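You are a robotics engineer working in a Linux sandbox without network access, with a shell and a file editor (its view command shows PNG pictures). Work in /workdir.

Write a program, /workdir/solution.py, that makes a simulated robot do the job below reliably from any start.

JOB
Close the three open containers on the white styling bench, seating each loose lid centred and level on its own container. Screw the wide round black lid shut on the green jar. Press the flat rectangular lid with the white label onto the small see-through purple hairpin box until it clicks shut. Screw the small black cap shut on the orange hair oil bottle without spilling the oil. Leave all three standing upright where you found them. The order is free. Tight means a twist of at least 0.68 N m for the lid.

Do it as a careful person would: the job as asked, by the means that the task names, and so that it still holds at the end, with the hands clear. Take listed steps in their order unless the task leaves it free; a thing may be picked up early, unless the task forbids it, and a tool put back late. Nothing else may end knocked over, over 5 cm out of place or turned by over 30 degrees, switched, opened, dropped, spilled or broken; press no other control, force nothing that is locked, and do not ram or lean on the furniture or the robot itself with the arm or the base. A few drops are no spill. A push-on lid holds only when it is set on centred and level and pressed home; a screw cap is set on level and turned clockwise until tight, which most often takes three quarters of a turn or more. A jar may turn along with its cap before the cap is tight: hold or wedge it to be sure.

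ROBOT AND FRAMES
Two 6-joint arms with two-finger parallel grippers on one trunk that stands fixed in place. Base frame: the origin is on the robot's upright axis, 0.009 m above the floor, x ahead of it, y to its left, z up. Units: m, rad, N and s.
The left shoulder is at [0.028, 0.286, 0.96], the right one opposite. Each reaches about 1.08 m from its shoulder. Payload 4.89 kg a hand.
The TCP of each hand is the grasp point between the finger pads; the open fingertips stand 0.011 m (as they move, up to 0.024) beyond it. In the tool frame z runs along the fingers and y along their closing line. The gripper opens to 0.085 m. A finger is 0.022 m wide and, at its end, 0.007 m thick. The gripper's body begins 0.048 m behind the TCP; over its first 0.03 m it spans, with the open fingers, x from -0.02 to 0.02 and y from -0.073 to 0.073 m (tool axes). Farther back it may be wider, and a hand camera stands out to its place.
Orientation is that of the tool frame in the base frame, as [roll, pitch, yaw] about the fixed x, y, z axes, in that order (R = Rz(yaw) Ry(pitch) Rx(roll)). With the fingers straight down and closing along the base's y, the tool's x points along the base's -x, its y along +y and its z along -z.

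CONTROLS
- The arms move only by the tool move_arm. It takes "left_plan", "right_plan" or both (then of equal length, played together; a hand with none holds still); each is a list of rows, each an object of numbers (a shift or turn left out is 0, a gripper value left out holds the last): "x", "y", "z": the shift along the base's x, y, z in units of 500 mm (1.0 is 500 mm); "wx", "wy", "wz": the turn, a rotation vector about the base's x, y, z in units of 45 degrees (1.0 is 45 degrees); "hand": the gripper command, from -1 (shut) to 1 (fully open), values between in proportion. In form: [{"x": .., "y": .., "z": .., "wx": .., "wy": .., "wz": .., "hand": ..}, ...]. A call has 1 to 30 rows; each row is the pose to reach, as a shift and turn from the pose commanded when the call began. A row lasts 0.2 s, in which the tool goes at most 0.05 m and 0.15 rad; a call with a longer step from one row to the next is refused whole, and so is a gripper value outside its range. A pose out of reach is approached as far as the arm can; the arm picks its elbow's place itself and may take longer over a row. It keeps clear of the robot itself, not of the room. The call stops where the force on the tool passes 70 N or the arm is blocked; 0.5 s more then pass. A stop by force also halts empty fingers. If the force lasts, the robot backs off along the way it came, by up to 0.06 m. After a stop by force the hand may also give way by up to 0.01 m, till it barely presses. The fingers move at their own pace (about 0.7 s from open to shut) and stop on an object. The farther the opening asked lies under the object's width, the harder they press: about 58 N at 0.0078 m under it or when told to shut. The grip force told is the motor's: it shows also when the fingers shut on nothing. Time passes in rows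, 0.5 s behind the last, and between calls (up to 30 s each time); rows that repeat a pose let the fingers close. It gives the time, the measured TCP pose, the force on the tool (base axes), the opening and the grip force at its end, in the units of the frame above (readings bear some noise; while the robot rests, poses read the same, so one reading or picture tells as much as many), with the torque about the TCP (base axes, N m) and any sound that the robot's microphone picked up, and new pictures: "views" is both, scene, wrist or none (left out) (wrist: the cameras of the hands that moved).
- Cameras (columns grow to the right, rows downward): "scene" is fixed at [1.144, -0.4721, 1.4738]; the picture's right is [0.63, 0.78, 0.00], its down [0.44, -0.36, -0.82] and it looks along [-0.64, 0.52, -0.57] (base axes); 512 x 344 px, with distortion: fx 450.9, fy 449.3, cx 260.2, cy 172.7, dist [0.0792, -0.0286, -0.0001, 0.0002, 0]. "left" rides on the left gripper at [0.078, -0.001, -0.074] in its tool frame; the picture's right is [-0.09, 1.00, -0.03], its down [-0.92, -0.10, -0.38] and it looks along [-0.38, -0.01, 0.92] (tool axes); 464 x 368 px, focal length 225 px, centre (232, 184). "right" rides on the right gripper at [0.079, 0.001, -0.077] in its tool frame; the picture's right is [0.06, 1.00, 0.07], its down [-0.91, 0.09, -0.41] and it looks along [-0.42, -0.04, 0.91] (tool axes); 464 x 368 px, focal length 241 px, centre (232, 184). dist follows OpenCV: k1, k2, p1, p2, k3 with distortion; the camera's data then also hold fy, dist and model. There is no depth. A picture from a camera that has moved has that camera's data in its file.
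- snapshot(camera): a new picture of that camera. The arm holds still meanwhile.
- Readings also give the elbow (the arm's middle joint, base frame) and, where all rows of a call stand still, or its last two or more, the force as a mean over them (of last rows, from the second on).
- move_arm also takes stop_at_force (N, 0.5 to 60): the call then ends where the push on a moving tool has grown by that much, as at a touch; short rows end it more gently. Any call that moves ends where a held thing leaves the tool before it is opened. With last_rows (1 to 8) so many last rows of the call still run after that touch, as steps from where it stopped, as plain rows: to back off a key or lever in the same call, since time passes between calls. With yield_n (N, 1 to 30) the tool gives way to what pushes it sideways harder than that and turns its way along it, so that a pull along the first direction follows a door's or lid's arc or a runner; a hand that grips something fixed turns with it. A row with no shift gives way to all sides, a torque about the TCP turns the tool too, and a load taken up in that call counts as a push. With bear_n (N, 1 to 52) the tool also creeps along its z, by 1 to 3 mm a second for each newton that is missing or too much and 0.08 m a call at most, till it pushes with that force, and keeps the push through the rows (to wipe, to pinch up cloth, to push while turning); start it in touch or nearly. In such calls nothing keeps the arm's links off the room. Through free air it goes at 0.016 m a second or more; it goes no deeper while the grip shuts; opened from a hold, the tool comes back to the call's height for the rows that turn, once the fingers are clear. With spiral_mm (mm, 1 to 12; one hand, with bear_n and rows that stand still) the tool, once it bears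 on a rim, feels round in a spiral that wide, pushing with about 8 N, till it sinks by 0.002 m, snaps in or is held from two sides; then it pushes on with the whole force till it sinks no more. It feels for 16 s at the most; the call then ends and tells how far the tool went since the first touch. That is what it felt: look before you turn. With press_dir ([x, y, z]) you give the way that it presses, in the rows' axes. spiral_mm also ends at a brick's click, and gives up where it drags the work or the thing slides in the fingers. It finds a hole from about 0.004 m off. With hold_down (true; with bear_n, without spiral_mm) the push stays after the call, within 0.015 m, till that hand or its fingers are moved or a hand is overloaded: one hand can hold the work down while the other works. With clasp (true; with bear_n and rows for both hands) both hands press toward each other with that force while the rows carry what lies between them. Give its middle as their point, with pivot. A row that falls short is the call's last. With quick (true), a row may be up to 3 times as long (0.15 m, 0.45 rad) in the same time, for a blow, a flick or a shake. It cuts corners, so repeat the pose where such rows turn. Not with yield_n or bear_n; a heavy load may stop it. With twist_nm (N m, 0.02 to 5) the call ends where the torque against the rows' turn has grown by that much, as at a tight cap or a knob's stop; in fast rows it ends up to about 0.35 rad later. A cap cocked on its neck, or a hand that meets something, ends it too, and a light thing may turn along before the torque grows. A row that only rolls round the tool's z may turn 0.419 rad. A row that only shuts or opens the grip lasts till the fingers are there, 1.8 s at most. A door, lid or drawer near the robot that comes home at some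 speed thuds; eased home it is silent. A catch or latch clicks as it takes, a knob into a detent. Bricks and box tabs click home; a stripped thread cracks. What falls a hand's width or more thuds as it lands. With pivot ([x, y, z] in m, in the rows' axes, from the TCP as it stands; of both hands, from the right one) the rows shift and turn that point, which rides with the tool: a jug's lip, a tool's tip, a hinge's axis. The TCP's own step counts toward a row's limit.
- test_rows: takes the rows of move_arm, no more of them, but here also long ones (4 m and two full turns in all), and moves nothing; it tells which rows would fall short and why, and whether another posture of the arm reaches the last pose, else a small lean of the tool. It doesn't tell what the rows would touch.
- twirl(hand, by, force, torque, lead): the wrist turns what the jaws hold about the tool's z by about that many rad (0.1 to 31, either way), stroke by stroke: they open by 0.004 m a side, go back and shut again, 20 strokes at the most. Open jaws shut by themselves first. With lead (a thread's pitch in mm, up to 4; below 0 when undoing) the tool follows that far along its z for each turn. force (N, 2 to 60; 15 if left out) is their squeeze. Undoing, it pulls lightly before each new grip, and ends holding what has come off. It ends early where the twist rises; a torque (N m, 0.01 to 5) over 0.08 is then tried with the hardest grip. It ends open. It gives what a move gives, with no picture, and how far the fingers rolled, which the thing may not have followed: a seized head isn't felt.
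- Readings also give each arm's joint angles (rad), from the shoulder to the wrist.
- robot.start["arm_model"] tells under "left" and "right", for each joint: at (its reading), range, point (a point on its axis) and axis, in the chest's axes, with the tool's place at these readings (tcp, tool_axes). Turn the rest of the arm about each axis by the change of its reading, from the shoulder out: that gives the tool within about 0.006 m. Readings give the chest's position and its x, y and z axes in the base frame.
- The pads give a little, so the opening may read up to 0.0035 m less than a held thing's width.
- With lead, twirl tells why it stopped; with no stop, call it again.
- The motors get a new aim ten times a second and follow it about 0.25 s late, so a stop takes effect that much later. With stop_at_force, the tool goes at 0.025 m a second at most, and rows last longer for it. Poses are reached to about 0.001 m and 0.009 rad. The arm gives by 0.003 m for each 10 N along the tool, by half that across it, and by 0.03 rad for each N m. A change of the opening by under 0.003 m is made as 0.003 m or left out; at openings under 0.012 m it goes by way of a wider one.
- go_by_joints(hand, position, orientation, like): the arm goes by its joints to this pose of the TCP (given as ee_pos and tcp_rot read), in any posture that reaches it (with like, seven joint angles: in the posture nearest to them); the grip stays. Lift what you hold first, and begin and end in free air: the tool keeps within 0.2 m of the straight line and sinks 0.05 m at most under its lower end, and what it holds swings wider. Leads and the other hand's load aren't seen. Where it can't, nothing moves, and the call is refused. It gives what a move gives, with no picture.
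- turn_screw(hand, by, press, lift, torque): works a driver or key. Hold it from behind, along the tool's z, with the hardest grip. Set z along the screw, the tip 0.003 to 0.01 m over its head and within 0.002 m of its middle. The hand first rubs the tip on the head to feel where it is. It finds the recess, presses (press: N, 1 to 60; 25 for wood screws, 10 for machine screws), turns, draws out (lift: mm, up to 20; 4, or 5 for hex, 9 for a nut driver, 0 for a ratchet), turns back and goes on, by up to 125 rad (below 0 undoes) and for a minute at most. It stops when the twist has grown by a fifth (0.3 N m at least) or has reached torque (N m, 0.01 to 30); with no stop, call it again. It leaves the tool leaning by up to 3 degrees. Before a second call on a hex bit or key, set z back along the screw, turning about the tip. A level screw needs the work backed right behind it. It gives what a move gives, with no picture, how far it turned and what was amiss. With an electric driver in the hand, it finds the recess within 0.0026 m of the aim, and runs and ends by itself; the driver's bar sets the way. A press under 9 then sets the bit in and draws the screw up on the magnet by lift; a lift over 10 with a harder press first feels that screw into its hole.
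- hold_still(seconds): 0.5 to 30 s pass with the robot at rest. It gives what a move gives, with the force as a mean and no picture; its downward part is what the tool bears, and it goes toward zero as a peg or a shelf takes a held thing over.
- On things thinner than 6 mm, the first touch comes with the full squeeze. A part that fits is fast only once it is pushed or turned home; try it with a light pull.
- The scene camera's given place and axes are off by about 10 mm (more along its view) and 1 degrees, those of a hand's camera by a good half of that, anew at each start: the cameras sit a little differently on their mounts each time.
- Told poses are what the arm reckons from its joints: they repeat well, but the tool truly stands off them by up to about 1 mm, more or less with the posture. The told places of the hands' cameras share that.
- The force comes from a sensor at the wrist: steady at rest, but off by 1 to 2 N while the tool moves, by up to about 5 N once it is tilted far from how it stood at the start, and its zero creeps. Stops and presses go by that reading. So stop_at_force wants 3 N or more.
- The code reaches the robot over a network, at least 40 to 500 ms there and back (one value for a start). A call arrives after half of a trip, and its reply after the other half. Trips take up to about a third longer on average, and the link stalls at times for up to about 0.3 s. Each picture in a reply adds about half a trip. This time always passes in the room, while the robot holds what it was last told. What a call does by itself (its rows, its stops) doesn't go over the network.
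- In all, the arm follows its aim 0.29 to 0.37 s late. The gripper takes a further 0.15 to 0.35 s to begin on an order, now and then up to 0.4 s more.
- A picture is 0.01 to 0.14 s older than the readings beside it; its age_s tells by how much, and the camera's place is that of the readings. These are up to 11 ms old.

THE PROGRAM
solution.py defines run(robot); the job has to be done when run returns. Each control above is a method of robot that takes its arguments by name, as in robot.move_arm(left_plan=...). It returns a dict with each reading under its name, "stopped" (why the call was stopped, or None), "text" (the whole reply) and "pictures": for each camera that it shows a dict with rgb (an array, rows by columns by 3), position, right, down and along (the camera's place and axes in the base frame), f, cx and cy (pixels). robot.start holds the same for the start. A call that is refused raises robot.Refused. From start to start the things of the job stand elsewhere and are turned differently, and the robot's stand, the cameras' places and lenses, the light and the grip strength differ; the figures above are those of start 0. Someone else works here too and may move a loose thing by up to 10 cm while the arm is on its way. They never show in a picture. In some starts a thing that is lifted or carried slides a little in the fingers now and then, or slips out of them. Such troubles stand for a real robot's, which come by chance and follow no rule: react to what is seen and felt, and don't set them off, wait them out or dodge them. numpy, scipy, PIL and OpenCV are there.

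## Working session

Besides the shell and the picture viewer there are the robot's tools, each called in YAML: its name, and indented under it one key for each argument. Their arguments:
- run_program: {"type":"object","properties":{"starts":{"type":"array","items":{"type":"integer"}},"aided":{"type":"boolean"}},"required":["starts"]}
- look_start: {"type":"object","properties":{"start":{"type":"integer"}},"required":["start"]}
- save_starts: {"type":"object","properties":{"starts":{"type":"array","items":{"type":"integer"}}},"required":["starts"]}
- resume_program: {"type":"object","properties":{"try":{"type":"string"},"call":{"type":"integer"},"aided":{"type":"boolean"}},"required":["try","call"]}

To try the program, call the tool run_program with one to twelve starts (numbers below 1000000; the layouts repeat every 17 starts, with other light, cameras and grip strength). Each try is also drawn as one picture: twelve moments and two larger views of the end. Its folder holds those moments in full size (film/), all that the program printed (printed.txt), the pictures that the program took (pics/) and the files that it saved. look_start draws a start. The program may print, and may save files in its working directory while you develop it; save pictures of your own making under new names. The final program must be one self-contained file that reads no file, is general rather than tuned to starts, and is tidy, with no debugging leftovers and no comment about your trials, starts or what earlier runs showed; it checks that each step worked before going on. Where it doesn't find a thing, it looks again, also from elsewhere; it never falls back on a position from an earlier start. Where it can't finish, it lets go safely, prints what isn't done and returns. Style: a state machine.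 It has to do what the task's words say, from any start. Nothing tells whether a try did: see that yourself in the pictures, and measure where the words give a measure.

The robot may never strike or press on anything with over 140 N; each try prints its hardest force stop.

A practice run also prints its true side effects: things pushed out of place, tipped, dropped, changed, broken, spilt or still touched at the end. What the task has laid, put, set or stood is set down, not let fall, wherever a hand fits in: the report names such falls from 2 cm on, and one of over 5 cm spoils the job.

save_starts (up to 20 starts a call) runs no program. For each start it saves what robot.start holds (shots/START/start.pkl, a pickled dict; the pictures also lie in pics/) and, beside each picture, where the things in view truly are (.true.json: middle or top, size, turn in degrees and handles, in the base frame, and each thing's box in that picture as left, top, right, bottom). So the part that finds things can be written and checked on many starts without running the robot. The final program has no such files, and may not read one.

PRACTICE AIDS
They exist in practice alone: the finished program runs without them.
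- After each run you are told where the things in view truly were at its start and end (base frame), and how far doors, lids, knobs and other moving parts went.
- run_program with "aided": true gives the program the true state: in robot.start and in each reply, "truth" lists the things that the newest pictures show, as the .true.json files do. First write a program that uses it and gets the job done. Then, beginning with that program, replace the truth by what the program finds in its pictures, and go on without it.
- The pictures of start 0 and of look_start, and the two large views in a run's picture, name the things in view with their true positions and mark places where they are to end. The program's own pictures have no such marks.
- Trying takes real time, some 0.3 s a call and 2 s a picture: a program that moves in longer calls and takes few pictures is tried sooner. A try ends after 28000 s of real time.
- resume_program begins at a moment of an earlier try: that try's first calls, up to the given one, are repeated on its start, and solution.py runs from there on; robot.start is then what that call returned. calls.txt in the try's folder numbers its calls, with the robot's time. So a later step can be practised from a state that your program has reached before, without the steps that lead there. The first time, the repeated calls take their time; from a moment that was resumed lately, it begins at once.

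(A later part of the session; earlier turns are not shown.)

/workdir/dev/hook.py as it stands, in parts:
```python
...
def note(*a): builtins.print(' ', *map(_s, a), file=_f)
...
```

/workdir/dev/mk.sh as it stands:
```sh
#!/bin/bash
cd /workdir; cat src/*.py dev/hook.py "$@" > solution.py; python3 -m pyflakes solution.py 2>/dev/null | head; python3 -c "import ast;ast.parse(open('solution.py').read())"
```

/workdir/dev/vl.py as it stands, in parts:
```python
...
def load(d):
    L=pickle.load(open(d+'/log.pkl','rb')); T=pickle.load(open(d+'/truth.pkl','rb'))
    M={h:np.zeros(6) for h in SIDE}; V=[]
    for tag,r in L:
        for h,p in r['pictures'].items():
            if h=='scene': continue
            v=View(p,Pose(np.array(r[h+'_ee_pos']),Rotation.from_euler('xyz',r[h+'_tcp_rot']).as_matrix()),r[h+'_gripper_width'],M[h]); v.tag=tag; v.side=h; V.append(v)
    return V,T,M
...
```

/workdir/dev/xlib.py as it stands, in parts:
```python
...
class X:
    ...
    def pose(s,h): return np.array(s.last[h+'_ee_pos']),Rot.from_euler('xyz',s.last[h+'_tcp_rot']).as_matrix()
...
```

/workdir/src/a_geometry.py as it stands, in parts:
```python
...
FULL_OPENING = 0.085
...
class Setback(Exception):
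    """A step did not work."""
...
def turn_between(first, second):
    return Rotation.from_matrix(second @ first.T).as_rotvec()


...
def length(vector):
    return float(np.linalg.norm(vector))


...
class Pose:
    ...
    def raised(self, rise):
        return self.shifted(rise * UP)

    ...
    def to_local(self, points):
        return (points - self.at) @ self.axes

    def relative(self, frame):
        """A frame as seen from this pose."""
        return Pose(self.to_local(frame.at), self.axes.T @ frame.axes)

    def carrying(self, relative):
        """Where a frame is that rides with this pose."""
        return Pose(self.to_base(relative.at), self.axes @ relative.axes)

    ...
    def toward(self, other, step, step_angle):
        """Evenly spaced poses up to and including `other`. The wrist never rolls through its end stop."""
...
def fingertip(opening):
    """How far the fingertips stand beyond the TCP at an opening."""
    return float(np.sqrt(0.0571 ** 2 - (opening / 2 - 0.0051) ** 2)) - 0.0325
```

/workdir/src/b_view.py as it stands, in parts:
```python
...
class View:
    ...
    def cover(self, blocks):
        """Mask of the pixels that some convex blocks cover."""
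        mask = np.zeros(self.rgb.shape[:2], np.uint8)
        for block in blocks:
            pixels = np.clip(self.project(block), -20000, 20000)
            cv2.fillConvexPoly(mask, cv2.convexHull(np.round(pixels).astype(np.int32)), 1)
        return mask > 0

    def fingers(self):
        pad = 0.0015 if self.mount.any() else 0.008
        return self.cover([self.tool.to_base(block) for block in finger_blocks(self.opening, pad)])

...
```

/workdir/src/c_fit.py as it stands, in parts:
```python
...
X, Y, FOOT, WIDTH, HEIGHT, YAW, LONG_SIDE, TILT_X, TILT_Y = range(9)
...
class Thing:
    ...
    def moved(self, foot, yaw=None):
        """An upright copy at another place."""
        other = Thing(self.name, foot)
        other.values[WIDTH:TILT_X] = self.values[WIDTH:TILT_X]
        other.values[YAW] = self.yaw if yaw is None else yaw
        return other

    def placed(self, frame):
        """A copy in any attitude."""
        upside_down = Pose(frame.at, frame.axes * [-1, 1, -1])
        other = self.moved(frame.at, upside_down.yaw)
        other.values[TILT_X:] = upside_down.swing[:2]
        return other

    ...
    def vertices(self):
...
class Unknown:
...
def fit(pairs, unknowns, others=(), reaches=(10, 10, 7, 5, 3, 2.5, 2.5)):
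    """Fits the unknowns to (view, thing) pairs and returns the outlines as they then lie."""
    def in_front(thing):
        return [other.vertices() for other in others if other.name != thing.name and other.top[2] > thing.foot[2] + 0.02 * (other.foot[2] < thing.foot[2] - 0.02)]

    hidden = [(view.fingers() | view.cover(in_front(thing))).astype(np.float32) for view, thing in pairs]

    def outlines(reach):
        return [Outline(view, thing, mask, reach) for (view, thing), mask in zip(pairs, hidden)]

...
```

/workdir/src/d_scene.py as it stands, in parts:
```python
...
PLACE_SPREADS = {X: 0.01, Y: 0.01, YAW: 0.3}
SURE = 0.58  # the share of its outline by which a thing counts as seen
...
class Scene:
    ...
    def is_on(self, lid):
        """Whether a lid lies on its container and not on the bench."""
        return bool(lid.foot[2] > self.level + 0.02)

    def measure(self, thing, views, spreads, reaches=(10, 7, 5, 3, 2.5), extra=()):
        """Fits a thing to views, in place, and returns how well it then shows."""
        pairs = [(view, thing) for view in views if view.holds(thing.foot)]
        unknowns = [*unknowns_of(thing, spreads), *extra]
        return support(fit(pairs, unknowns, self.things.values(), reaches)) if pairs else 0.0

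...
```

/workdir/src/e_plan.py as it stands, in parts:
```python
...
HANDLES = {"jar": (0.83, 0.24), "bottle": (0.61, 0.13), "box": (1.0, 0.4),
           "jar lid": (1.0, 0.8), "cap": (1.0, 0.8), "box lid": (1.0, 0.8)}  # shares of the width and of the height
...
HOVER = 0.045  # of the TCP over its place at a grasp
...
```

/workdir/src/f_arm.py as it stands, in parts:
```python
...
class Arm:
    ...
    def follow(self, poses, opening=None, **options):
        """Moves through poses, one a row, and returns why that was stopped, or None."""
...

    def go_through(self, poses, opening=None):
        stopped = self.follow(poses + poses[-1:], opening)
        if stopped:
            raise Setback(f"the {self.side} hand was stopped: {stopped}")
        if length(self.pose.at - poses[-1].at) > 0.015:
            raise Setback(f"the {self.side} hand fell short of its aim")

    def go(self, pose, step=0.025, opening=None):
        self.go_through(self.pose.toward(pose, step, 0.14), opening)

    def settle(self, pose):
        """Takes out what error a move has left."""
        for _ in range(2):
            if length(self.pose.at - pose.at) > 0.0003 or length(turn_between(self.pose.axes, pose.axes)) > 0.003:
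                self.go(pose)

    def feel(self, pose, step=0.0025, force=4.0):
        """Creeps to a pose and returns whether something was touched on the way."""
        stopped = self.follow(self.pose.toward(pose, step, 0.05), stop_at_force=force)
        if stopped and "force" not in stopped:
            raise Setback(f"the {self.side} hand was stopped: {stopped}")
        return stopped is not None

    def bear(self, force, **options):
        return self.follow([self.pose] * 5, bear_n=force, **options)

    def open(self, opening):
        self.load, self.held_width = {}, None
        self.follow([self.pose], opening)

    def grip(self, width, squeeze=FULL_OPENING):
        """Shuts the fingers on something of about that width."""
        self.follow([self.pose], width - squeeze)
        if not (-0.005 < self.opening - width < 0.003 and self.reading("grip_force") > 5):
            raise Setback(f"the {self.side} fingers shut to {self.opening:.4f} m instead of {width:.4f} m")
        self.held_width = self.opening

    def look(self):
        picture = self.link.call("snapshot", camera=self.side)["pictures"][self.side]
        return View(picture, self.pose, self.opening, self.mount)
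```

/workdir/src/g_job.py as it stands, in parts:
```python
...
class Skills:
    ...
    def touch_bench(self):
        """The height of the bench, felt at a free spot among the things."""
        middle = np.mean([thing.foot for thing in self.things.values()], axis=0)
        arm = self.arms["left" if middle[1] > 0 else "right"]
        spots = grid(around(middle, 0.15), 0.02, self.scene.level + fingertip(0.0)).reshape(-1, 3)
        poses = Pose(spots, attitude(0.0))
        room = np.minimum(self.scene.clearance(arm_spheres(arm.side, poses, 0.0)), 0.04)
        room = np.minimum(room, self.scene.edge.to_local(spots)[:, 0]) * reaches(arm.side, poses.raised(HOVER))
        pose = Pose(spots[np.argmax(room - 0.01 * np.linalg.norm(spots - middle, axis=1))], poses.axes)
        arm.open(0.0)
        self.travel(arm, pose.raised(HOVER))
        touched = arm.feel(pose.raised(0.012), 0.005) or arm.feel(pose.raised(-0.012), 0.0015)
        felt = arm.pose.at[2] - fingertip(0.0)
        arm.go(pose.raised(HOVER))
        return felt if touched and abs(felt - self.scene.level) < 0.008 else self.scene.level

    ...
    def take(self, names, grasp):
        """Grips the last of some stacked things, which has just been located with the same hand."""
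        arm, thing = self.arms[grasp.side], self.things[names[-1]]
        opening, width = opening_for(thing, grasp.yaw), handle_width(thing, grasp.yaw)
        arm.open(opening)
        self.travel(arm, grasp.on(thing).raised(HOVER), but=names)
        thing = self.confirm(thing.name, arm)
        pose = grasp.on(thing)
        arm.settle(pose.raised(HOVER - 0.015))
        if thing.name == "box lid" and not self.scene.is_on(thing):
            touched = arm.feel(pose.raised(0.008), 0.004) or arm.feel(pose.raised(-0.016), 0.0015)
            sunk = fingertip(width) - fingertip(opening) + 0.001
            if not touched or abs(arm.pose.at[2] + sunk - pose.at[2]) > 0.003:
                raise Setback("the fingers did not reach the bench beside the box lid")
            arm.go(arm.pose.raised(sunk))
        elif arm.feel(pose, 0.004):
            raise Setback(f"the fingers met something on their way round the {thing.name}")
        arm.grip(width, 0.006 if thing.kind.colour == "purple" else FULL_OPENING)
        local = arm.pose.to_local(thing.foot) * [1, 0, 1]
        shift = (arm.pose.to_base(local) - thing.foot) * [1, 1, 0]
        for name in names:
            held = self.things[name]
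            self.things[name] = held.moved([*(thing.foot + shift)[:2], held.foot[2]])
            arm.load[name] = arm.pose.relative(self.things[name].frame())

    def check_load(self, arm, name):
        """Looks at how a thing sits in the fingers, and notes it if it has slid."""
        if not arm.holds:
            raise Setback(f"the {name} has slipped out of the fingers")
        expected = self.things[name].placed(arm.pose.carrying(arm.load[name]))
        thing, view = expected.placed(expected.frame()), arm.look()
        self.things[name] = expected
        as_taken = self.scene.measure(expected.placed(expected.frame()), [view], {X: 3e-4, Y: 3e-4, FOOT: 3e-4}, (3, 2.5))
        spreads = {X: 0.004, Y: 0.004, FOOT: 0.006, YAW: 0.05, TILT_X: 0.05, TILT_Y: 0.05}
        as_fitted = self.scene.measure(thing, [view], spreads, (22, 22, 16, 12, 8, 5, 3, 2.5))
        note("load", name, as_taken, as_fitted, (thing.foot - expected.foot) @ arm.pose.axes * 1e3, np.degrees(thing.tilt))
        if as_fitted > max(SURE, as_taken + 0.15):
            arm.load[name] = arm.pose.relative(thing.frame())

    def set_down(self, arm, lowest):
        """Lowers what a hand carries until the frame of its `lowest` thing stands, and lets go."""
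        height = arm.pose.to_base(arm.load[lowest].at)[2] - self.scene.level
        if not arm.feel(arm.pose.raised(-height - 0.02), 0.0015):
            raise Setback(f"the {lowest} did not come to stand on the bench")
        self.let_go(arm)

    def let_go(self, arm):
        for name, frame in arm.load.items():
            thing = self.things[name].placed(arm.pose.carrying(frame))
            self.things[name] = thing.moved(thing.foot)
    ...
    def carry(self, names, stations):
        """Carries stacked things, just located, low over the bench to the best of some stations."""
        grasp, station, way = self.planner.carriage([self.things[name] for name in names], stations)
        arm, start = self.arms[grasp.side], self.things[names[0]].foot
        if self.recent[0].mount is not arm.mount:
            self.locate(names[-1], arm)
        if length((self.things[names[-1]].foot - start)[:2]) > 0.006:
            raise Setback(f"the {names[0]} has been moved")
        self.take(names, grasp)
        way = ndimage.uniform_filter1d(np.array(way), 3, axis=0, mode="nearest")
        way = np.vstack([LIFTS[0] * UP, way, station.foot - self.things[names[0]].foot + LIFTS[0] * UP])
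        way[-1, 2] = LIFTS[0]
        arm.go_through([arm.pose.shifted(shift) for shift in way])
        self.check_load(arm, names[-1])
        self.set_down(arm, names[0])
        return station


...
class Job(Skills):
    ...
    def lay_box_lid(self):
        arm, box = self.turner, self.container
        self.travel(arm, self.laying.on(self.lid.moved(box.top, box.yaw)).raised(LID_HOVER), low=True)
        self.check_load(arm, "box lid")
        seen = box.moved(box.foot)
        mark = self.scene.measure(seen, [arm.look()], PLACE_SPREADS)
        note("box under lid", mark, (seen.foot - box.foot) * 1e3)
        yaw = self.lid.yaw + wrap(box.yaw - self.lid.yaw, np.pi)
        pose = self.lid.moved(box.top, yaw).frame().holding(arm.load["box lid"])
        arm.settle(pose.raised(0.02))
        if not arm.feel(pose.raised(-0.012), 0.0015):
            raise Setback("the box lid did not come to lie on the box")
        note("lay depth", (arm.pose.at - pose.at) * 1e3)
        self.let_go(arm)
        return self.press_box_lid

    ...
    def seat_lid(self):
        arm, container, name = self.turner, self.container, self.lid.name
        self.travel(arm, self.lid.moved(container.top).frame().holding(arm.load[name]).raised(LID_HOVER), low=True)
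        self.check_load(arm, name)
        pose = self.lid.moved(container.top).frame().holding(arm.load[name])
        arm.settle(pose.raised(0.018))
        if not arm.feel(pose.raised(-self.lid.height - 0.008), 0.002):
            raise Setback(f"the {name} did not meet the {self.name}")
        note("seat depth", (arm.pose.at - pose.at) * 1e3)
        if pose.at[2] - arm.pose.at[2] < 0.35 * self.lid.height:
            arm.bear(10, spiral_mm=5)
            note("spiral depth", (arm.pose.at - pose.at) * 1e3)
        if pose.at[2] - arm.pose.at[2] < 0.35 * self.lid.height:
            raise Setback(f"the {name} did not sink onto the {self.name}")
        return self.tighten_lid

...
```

View /workdir/dev/a.png

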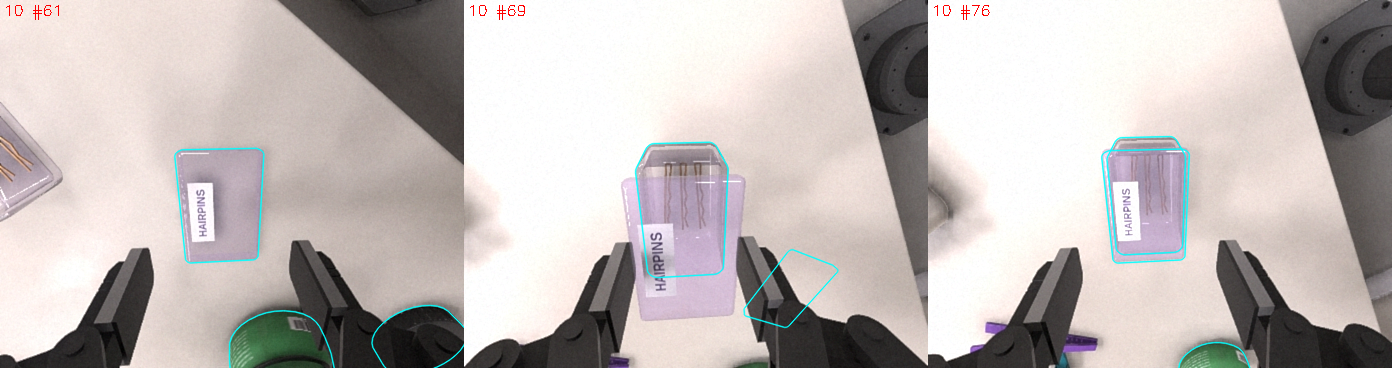

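```bash
cd /workdir && cat > dev/ed.py <<'E'
import glob
def sub(key,old,new,n=1):
    f=glob.glob(f'/workdir/src/{key}_*.py')[0] if len(key)==1 else key; s=open(f).read()
    assert s.count(old)>=1 and (n==0 or s.count(old)==n),(s.count(old),old)
    open(f,'w').write(s.replace(old,new))
def between(key,a,b,new):
    f=glob.glob(f'/workdir/src/{key}_*.py')[0] if len(key)==1 else key; s=open(f).read()
    assert s.count(a)==1,(s.count(a),a); i=s.index(a); j=s.index(b,i) if b else len(s)
    open(f,'w').write(s[:i]+new+s[j:])
E
python3 - <<'E'
import sys; sys.path.insert(0,'dev')
from ed import *
between('c','    def in_front(thing):','    def outlines(reach)','''    def in_front(thing):
        return [other.vertices() for other in others
                if other.name != thing.name and other.kind.colour != "purple" and other.top[2] > thing.top[2]]

    hidden = [(view.fingers() | view.cover(in_front(thing))).astype(np.float32) for view, thing in pairs]

''')
between('f','    def go_through','    def feel','''    def go_through(self, poses, opening=None):
        goal = poses[-1]
        for _ in range(2):
            stopped = self.follow(poses + [goal], opening)
            if stopped:
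                raise Setback(f"the {self.side} hand was stopped: {stopped}")
            if length(self.pose.at - goal.at) < 0.005:
                return
            poses = self.pose.toward(goal, 0.025, 0.14)
        raise Setback(f"the {self.side} hand fell short of its aim")

    def go(self, pose, step=0.025, opening=None):
        self.go_through(self.pose.toward(pose, step, 0.14), opening)

    def settle(self, pose):
        """Takes out what error a move has left."""
        for _ in range(2):
            if length(self.pose.at - pose.at) > 0.0006 or length(turn_between(self.pose.axes, pose.axes)) > 0.006:
                self.go(pose)

''')
sub('f','''    def bear(self''','''    def land(self, pose, beyond):
        """Feels down to a pose at which a touch is expected, and `beyond` it if need be."""
        if self.feel(pose.raised(0.005), 0.003):
            return True
        self.settle(pose.raised(0.005))
        return self.feel(pose.raised(-beyond), 0.0015)

    def bear(self''')
sub('g','arm.feel(pose.raised(0.012), 0.005) or arm.feel(pose.raised(-0.012), 0.0015)','arm.land(pose, 0.012)')
between('g','        arm.settle(pose.raised(HOVER - 0.015))','    def set_down','''        if thing.name == "box lid" and not self.scene.is_on(thing):
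            sunk = fingertip(width) - fingertip(opening) + 0.001
            if not arm.land(pose.raised(-sunk), 0.006) or abs(arm.pose.at[2] + sunk - pose.at[2]) > 0.003:
                raise Setback("the fingers did not reach the bench beside the box lid")
            arm.go(arm.pose.raised(sunk))
        else:
            brink = pose.raised(HANDLES[thing.name][1] * thing.height + 0.002)
            touched = arm.feel(brink, 0.005)
            if not touched:
                arm.settle(brink)
            if touched or arm.feel(pose, 0.004):
                raise Setback(f"the fingers met something on their way round the {thing.name}")
        arm.grip(width, 0.006 if thing.kind.colour == "purple" else FULL_OPENING)
        before = thing.foot
        sizes = {WIDTH: 0.001, HEIGHT: 0.0003, LONG_SIDE: 0.02}
        mark = self.scene.measure(thing, [arm.look()], {X: 0.001, Y: 0.001, YAW: 0.03, **sizes})
        note("gripped", mark, (thing.foot - before) * 1e3, arm.pose.to_local(thing.foot) * 1e3, thing.width * 1e3)
        for name in names:
            self.things[name].values[[X, Y]] = thing.foot[:2]
            arm.load[name] = arm.pose.relative(self.things[name].frame())

    def check_load(self, arm):
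        """Looks at how the gripped thing sits in the fingers, notes it if it has slid, and returns the view."""
        name = list(arm.load)[-1]
        if not arm.holds:
            raise Setback(f"the {name} has slipped out of the fingers")
        view, expected = arm.look(), arm.pose.carrying(arm.load[name])
        thing = self.things[name].placed(expected)
        as_taken = self.scene.measure(thing, [view], {}, ())
        spreads = {X: 0.004, Y: 0.004, FOOT: 0.006, YAW: 0.05, TILT_X: 0.05, TILT_Y: 0.05}
        as_fitted = self.scene.measure(thing, [view], spreads, (22, 22, 16, 12, 8, 5, 3, 2.5))
        note("load", name, as_taken, as_fitted, (thing.foot - expected.at) @ arm.pose.axes * 1e3, np.degrees(thing.tilt))
        found = thing.frame() if as_fitted > max(SURE, as_taken + 0.2) else expected
        arm.load = {other: arm.pose.relative(found.carrying(arm.load[name].relative(frame)))
                    for other, frame in arm.load.items()}
        for other, frame in arm.load.items():
            self.things[other] = self.things[other].placed(arm.pose.carrying(frame))
        return view

''')
sub('g','self.check_load(arm, names[-1])','self.check_load(arm)')
sub('g','self.check_load(arm, name)\n','self.check_load(arm)\n')
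sub('g','''        self.check_load(arm, "box lid")
        seen = box.moved(box.foot)
        mark = self.scene.measure(seen, [arm.look()], PLACE_SPREADS)
        note("box under lid", mark, (seen.foot - box.foot) * 1e3)
''','''        seen = box.moved(box.foot)
        mark = self.scene.measure(seen, [self.check_load(arm)], PLACE_SPREADS)
        note("box under lid", mark, (seen.foot - box.foot) * 1e3)
        box = self.things["box"] = seen
''')
sub('g','''        arm.settle(pose.raised(0.02))
        if not arm.feel(pose.raised(-0.012), 0.0015):''','''        if not arm.land(pose.raised(0.002), 0.012):''')
sub('g','''        arm.settle(pose.raised(0.02))
        if not arm.feel(pose.raised(-0.008), 0.0015):''','''        if not arm.land(pose.raised(0.005), 0.008):''')
sub('g','''        arm.settle(pose.raised(0.018))
        if not arm.feel(pose.raised(-self.lid.height - 0.008), 0.002):''','''        if not arm.land(pose, self.lid.height + 0.008):''')
E
cat > dev/o.sh <<'E'
#!/bin/bash
# o.sh START [from-call [to-call]]
d=$(ls -d /workdir/runs/*_start$1 | tail -1)
awk -v a=${2:-0} -v b=${3:-99999} '/^#/{n=substr($1,2)+0} n>=a&&n<=b' $d/out.txt | sed 's/stopped in row \([0-9]*\) ([a-z]* hand): the force on the tool changed.*/TOUCH row \1/; s/stop_at_force=4.0/feel/; s/move_ //' | cut -c1-330
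E
chmod +x dev/o.sh; dev/mk.sh
```

```text
(no output)
```

run_program:
  starts: [10]
  aided: true

```text
start 10: the program ran to its end; ended at 211 s after 103 calls; force stops 0; side effects: none; picture: runs/015_start10/film.png
truly, at the start (base frame, m): hair clay jar middle [0.835, -0.058, 0.829], turned 149.0 degrees; hairpin box middle [0.782, -0.31, 0.823], turned 62.0 degrees; hair oil bottle middle [0.855, 0.156, 0.866], turned 50.0 degrees; hairpin box lid middle [0.748, -0.177, 0.806], turned -145.0 degrees; hairpin middle [0.772, -0.304, 0.808], turned 65.0 degrees; hairpin middle [0.782, -0.31, 0.808], turned 61.0 degrees; lid middle [0.769, 0.3, 0.813], turned -96.0 degrees; hairpin middle [0.792, -0.315, 0.808], turned 57.0 degrees
truly, at the end (base frame, m): hair clay jar middle [0.835, -0.058, 0.829], turned 149.0 degrees; hairpin box middle [0.781, -0.311, 0.823], turned 62.0 degrees; hair oil bottle middle [0.855, 0.156, 0.866], turned 50.0 degrees; lid middle [0.764, 0.055, 0.81], turned -129.0 degrees; hairpin box lid middle [0.781, -0.311, 0.846], turned -118.0 degrees; purple clip jaw middle [0.97, -0.213, 0.817], turned to -0.0 degrees (shut 0.0, open 32.0); teal clip jaw middle [0.999, -0.136, 0.817], turned to -0.0 degrees (shut 0.0, open 32.0); sectioning clip middle [0.97, -0.214, 0.804], turned 132.0 degrees; sectioning clip middle [0.999, -0.136, 0.804], turned 63.0 degrees; wide tooth comb middle [1.003, -0.014, 0.806], turned -5.0 degrees; lid middle [0.769, 0.3, 0.813], turned -96.0 degrees; orange clip jaw middle [1.047, -0.166, 0.817], turned to -0.0 degrees (shut 0.0, open 32.0); sectioning clip middle [1.047, -0.166, 0.804], turned -90.0 degrees
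truly, parts that move: teal straightener arm turns from -6 (shut) to 0 (open) degrees: -6 at the start, -6 to -6 on the way, -6 at the end; curling tong lever turns from 0 (shut) to 22 (open) degrees: -0 at the start, -0 to -0 on the way, -0 at the end; teal straightener switch turns from -10 (shut) to 10 (open) degrees: -10 at the start, -10 to -10 on the way, -10 at the end; brush drawer slides from 0 (shut) to 402 (open) mm: 0 at the start, 0 to 0 on the way, 0 at the end; teal clip jaw turns from 0 (shut) to 32 (open) degrees: -0 at the start, -0 to -0 on the way, -0 at the end; purple clip jaw turns from 0 (shut) to 32 (open) degrees: -0 at the start, -0 to -0 on the way, -0 at the end; orange clip jaw turns from 0 (shut) to 32 (open) degrees: -0 at the start, -0 to -0 on the way, -0 at the end; roller drawer slides from 0 (shut) to 402 (open) mm: 0 at the start, 0 to 0 on the way, 0 at the end
setback: jar
closed {'box'} away []
```

```bash
cd /workdir && dev/o.sh 10 66 | grep -v '^#[0-9]* look .$'
```

```text
#66 r n2  t=142 p(749.3 -177.2 824.2) yaw35 l0.2 F(-0.2 -0.3 -0.1) Tz-0.01 w65.1 g0
#67 r n1  t=144 p(749.4 -177.3 824.4) yaw35 l0.4 F(-0.5 -0.6 0.8) Tz-0.02 w50.8 g29
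  gripped 0.82 (0.2 0.3 0.0) (-0.0 -0.1 22.5) 50.56
  STATE lay_box_lid box
#69 r n9  t=147 p(782.2 -310.8 886.0) yaw62 l0.3 F(0.2 0.6 -0.4) Tz0.01 w50.8 g29
#70 look r TRUE box lid[782 -311 861-869 y-118 t1]
  load box lid 0.05 0.82 (-0.2 -0.3 3.0) 0.37
  box under lid 0.66 (-0.5 0.1 0.0)
#71 r n5 feel t=150 p(782.7 -310.4 873.4) yaw62 l0.3 F(0.0 0.1 -0.4) Tz0.01 w50.8 g29
#72 r n2  t=151 p(782.9 -310.4 871.7) yaw62 l0.8 F(0.1 0.1 0.0) Tz0.01 w50.8 g29
#73 r n2  t=152 p(781.7 -310.8 872.2) yaw62 l0.8 F(0.3 0.3 0.1) Tz0.01 w50.8 g29
#74 r n12 feel t=154 p(781.7 -310.8 868.7) yaw62 l0.8 F(-0.4 -0.3 0.5) Tz0.00 w50.8 g29 TOUCH row 5
  lay depth (-0.5 -0.3 3.4)
#75 r n1  t=155 p(781.7 -310.8 868.7) yaw62 l0.8 F(-0.2 -0.1 0.3) Tz0.00 w64.9 g0
#76 r n5  t=157 p(781.3 -310.6 913.3) yaw62 l0.8 F(-0.1 0.2 -0.7) Tz-0.02 w64.9 g0
  STATE press_box_lid box
#77 look r TRUE box[781 -311 803-842 y62 t0] box lid[781 -311 844-851 y-118 t0]
  lid on box 0.77 (-1.0 -1.4 3.4)
#78 r n1  t=160 p(781.3 -310.6 913.4) yaw62 l0.8 F(0.3 0.4 -0.6) Tz-0.02 w0.0 g48
#79 r n12 feel t=163 p(783.4 -310.8 878.3) yaw62 l0.8 F(0.3 -0.2 0.1) Tz0.00 w0.0 g48
#80 r n2  t=164 p(782.3 -310.3 879.6) yaw62 l0.8 F(0.1 0.2 0.1) Tz0.00 w0.0 g48
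#81 r n2  t=165 p(782.4 -310.3 878.2) yaw62 l0.8 F(0.1 0.4 0.1) Tz0.00 w0.0 g48
#82 r n9 feel t=167 p(783.0 -310.4 874.8) yaw62 l0.8 F(0.1 -0.3 1.0) Tz-0.01 w0.0 g56 TOUCH row 6
  press depth (0.4 0.0 6.2)
#83 r n5 bear_n=15 press_dir=[0, 0, -1] t=169 p(783.4 -310.0 874.1) yaw62 l0.7 F(-0.7 -1.1 13.4) Tz-0.01 w0.0 g56
#84 r n5 bear_n=30 press_dir=[0, 0, -1] t=171 p(783.5 -310.1 873.0) yaw62 l0.9 F(-4.6 -1.6 31.1) Tz0.01 w0.0 g56 heard: snap
#85 r n3  t=173 p(781.5 -310.1 898.1) yaw62 l0.9 F(0.5 0.0 -0.8) Tz0.00 w0.0 g48
#86 r n2  t=174 p(782.8 -310.8 913.5) yaw62 l0.9 F(0.4 -0.1 -0.7) Tz-0.04 w0.0 g48
  STATE choose box
  STATE bring_to_edge jar
#87 r n15  t=179 p(836.0 -59.1 1016.7) yaw77 l0.3 F(-0.3 -0.1 -0.5) Tz-0.01 w0.0 g49
#88 r n1  t=180 p(836.1 -59.4 1016.6) yaw77 l0.3 F(0.2 0.0 -0.7) Tz-0.01 w85.3 g0
#89 look r TRUE box lid[781 -311 843-850 y-118 t0]
#90 r n25  t=187 p(836.4 -59.5 1016.9) yaw-103 l0.0 F(-0.2 0.0 -0.1) Tz-0.01 w85.3 g0
#92 r n9  t=190 p(836.7 -58.4 1017.2) yaw-52 l0.0 F(-0.1 0.2 -0.2) Tz0.00 w85.3 g0
#94 r n19  t=195 p(806.5 -74.0 1017.4) yaw78 l11.3 F(-0.2 0.5 -0.1) Tz0.00 w85.3 g0
#96 r n3  t=198 p(774.1 -88.2 1016.6) yaw77 l22.8 F(-0.6 0.8 -0.2) Tz-0.07 w85.3 g0
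#98 r n20  t=203 p(806.0 -72.9 1016.6) yaw-52 l11.4 F(-0.9 -0.4 -0.1) Tz-0.02 w85.3 g0
#100 r n4  t=205 p(774.1 -88.7 1017.4) yaw-51 l23.2 F(-0.3 0.9 0.1) Tz-0.06 w85.3 g0
#102 r n19  t=210 p(735.0 -106.1 1016.3) yaw77 l34.6 F(-0.8 1.2 -0.4) Tz-0.11 w85.3 g0
PRINT setback: jar
PRINT closed {'box'} away []
```

```bash
cd /workdir && wc -l src/*.py dev/*.py && cat src/a_geometry.py src/b_view.py
```

```text
   160 src/a_geometry.py
   106 src/b_view.py
   209 src/c_fit.py
   173 src/d_scene.py
   259 src/e_plan.py
   103 src/f_arm.py
   418 src/g_job.py
    24 dev/e1.py
    28 dev/e2.py
    24 dev/e3.py
    67 dev/e4.py
    25 dev/e5.py
    52 dev/e6.py
    29 dev/e7.py
    15 dev/e8.py
     9 dev/ed.py
    44 dev/hook.py
    18 dev/lay.py
    18 dev/mont.py
    20 dev/p1.py
    10 dev/show.py
    21 dev/tr.py
    14 dev/v10.py
    25 dev/v3.py
    14 dev/v4.py
    21 dev/v5.py
    14 dev/v6.py
    19 dev/v7.py
    10 dev/v8.py
    12 dev/v9.py
    52 dev/vl.py
    55 dev/xlib.py
  2068 total
import re
from dataclasses import dataclass
from functools import cached_property
from itertools import product

import cv2
import numpy as np
from scipy import ndimage, sparse
from scipy.sparse.csgraph import dijkstra
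from scipy.spatial.transform import Rotation

# --------------------------------------------------------------------------
# Geometry of the arms and hands
# --------------------------------------------------------------------------

SIDE = {"left": 1.0, "right": -1.0}
OTHER = {"left": "right", "right": "left"}
UP = np.array([0.0, 0.0, 1.0])
FULL_OPENING = 0.085
CAMERA_PLACE = np.array([0.082, 0.0, -0.082])  # in the tool frame
ARM_BASE = np.array([0.06, -0.42, 0.96])  # the left arm is the mirror image
UPPER_ARM, FOREARM, WRIST_OFFSET, WRIST_LINK, TOOL_LENGTH = 0.425, 0.392, 0.134, 0.1, 0.242


class Setback(Exception):
    """A step did not work."""


def turn(vector):
    return cv2.Rodrigues(np.asarray(vector, float))[0]


def turn_between(first, second):
    return Rotation.from_matrix(second @ first.T).as_rotvec()


def wrap(angle, period=2 * np.pi):
    return (angle + period / 2) % period - period / 2


def heading(angle):
    return np.stack([np.cos(angle), np.sin(angle), np.zeros_like(angle)], axis=-1)


def length(vector):
    return float(np.linalg.norm(vector))


def attitude(yaw, lean=0.0, toward=None):
    """Axes of a hand that points down, turned by `yaw`, then leaned toward `toward` (else toward `yaw`)."""
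    down = np.column_stack([-heading(yaw), heading(yaw + np.pi / 2), -UP])
    return turn(lean * heading((yaw if toward is None else toward) - np.pi / 2)) @ down


@dataclass(frozen=True)
class Pose:
    at: np.ndarray
    axes: np.ndarray

    @property
    def swing(self):
        """The turn that takes a hand from pointing down to pointing this way."""
        x, y, z = self.axes[:, 2]
        return np.arctan2(np.hypot(x, y), -z) * heading(np.arctan2(y, x) - np.pi / 2)

    @property
    def yaw(self):
        x, y, _ = turn(-self.swing) @ self.axes[:, 1]
        return float(np.arctan2(-x, y))

    def shifted(self, shift):
        return Pose(self.at + shift, self.axes)

    def raised(self, rise):
        return self.shifted(rise * UP)

    def backed(self, distance):
        return self.shifted(-distance * self.axes[:, 2])

    def to_base(self, points):
        return self.at + points @ self.axes.T

    def to_local(self, points):
        return (points - self.at) @ self.axes

    def relative(self, frame):
        """A frame as seen from this pose."""
        return Pose(self.to_local(frame.at), self.axes.T @ frame.axes)

    def carrying(self, relative):
        """Where a frame is that rides with this pose."""
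        return Pose(self.to_base(relative.at), self.axes @ relative.axes)

    def holding(self, relative):
        """The pose from which this frame is seen as `relative`."""
        axes = self.axes @ relative.axes.T
        return Pose(self.at - axes @ relative.at, axes)

    def toward(self, other, step, step_angle):
        """Evenly spaced poses up to and including `other`. The wrist never rolls through its end stop."""
        swing, yaw = self.swing, self.yaw
        shift, tilt, roll = other.at - self.at, other.swing - swing, other.yaw - yaw
        count = int(max(1, np.ceil(length(shift) / step), np.ceil((length(tilt) + abs(roll)) / step_angle)))
        return [Pose(self.at + share * shift, turn(swing + share * tilt) @ attitude(yaw + share * roll))
                for share in np.arange(1, count + 1) / count]


def arm_base(side):
    return ARM_BASE * [1, -SIDE[side], 1]


def bearing(side, point):
    """The direction in which an arm reaches for a point."""
    way = point - arm_base(side)
    return float(np.arctan2(way[1], way[0]))


def arm_joints(side, pose):
    """Places of the elbow and the three wrist joints, and whether the pose is in reach.

    `pose.at` may be a whole array of points.
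    """
    mirror = np.array([1.0, -SIDE[side], 1.0])
    tool_x, tool_z = pose.axes[:, 0] * mirror, pose.axes[:, 2] * mirror
    third = pose.at * mirror - TOOL_LENGTH * tool_z - ARM_BASE
    radius = np.hypot(third[..., 0], third[..., 1])
    pan = np.arctan2(third[..., 1], third[..., 0]) - np.arcsin(WRIST_OFFSET / np.maximum(radius, WRIST_OFFSET))
    ahead, inward = heading(pan), heading(pan + np.pi / 2)
    pitch = np.arctan2(ahead @ tool_z, -tool_z[2])
    link = np.cos(pitch)[..., None] * ahead + np.sin(pitch)[..., None] * UP
    second = third - WRIST_LINK * link
    first = second - WRIST_OFFSET * inward
    span = np.linalg.norm(first, axis=-1)
    bend = np.arccos(np.clip((span ** 2 - UPPER_ARM ** 2 - FOREARM ** 2) / (2 * UPPER_ARM * FOREARM), -1, 1))
    lift = (np.arctan2(np.sum(first * ahead, axis=-1), first[..., 2])
            - np.arctan2(FOREARM * np.sin(bend), UPPER_ARM + FOREARM * np.cos(bend)))
    elbow = UPPER_ARM * (np.sin(lift)[..., None] * ahead + np.cos(lift)[..., None] * UP)
    in_reach = ((radius > 0.25) & (span > 0.27) & (span < UPPER_ARM + FOREARM - 0.008)
                & (np.abs(inward @ tool_z) < 0.9) & (lift + bend + pitch < 4.68) & (link @ tool_x < 0.96))
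    return (np.stack([elbow, first, second, third], axis=-2) + ARM_BASE) * mirror, in_reach


def reaches(side, pose):
    return arm_joints(side, pose)[1]


def within_reach(side, pose):
    """The pose, drawn back toward the shoulder as far as needed."""
    for distance in np.arange(0, 0.3, 0.01):
        nearer = pose.shifted(-distance * heading(bearing(side, pose.at)))
        if reaches(side, nearer):
            return nearer
    return pose


def fingertip(opening):
    """How far the fingertips stand beyond the TCP at an opening."""
    return float(np.sqrt(0.0571 ** 2 - (opening / 2 - 0.0051) ** 2)) - 0.0325


# --------------------------------------------------------------------------
# Pictures
# --------------------------------------------------------------------------

def corners(xs, ys, zs):
    return np.array([[x, y, z] for x in xs for y in ys for z in zs])


def finger_blocks(opening, pad):
    """Convex blocks, in the tool frame, that cover the fingers and the palm."""
    tip, half = fingertip(opening), opening / 2
    blocks = [corners((-0.02, 0.018 + pad), (-0.045, 0.045), (-0.07, -0.047 + pad))]
    for sign in (-1, 1):
        end = corners((-0.011 - pad, 0.011 + pad), (half - pad, half + 0.014 + pad), (tip - 0.038, tip + pad))
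        joint = corners((-0.02, 0.02 + pad), (half - pad, half + 0.033 + pad), (tip - 0.036 + pad,))
        root = corners((-0.02, 0.02 + pad), (0.0, 0.075), (-0.07,))
        blocks += [end * [1, sign, 1], np.vstack([joint, root]) * [1, sign, 1]]
    return blocks


def sample(image, pixels, outside=np.nan):
    """Values of an image at sub-pixel places."""
    flat = np.ascontiguousarray(pixels, np.float32).reshape(-1, pixels.shape[-2], 2)
    values = cv2.remap(image.astype(np.float32, copy=False), flat, None, cv2.INTER_LINEAR,
                       borderMode=cv2.BORDER_CONSTANT, borderValue=(outside,) * 4)
    return values.reshape(pixels.shape[:-1] + image.shape[2:])


class View:
    """A picture from a hand camera. `mount` is that camera's correction, shared by its views."""

    def __init__(self, picture, tool, opening, mount):
        self.rgb = np.asarray(picture["rgb"], np.float32)
        self.focal = np.array([picture["f"], picture.get("fy", picture["f"])])
        self.centre = np.array([picture["cx"], picture["cy"]]) - 0.5
        axes = np.column_stack([picture["right"], picture["down"], picture["along"]])
        self.told = Pose(np.array(picture["position"], float), Rotation.from_matrix(axes).as_matrix())
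        self.tool, self.opening, self.mount = tool, opening, mount

    @property
    def camera(self):
        return Pose(self.told.to_base(self.mount[:3]), self.told.axes @ turn(self.mount[3:]))

    def project(self, points):
        local = self.camera.to_local(points)
        return self.centre + self.focal * local[..., :2] / np.maximum(local[..., 2:], 0.005)

    def holds(self, point):
        """Whether a point lies in the picture and near enough to be measured."""
        inside = np.abs(self.project(point) - self.centre) < self.centre
        return bool(inside.all()) and length(point - self.told.at) < 0.6

    def cover(self, blocks):
        """Mask of the pixels that some convex blocks cover."""
        mask = np.zeros(self.rgb.shape[:2], np.uint8)
        for block in blocks:
            pixels = np.clip(self.project(block), -20000, 20000)
            cv2.fillConvexPoly(mask, cv2.convexHull(np.round(pixels).astype(np.int32)), 1)
        return mask > 0

    def fingers(self):
        pad = 0.0015 if self.mount.any() else 0.008
        return self.cover([self.tool.to_base(block) for block in finger_blocks(self.opening, pad)])

    @cached_property
    def glare(self):
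        return cv2.GaussianBlur(self.rgb, (0, 0), 1.0).max(axis=2) > 249

    @cached_property
    def tone(self):
        """Colours relative to the white of the bench."""
        smooth = cv2.GaussianBlur(self.rgb, (0, 0), 0.7)
        light = np.where(self.glare, 0, smooth.mean(axis=2))
        low, high = np.percentile(light, [78, 96])
        white = np.median(smooth[(light >= low) & (light <= high)], axis=0)
        return smooth / np.maximum(white, 1.0)

    @cached_property
    def tints(self):
        """For each colour, an image that is high on things of that colour and low on the bench."""
        red, green, blue = np.moveaxis(self.tone, 2, 0)
        return {"black": 1 - (red + green + blue) / 3,
                "green": 3 * (green - red) + 0.3 * (1 - red),
                "orange": 2 * (red - blue),
                "purple": 4 * (red + blue - 2 * green) * ~self.glare + 1.5 * (1 - green)}

    @cached_property
    def masks(self):
        """For each colour, how surely a pixel has it."""
        tone = cv2.GaussianBlur(self.tone, (0, 0), 0.8)
        light = tone.mean(axis=2)
        red, green, blue = np.moveaxis(tone, 2, 0) / (light + 0.06)
        spread = np.ptp(tone, axis=2) / (light + 0.06)
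        pale = ~ndimage.binary_dilation(spread > 0.25, iterations=3) & (light > 0.4) & ~self.glare
        return {"black": (light < 0.4) & (spread < 0.35),
                "green": (green - red > 0.18) & (green - blue > 0.13),
                "orange": (red - green > 0.13) & (green - blue > 0.16),
                "purple": np.clip((np.minimum(red + 0.01, blue) - green) / 0.04, 0, 1) * pale,
                "bare": (light > 0.62) & (spread < 0.2),
                "light": np.minimum(light, 1)}

    def shows(self, mask, points):
        """The value of a mask where each point lies in the picture; NaN where it is out of sight."""
        return sample(np.where(self.fingers(), np.nan, self.masks[mask]), self.project(points))
```

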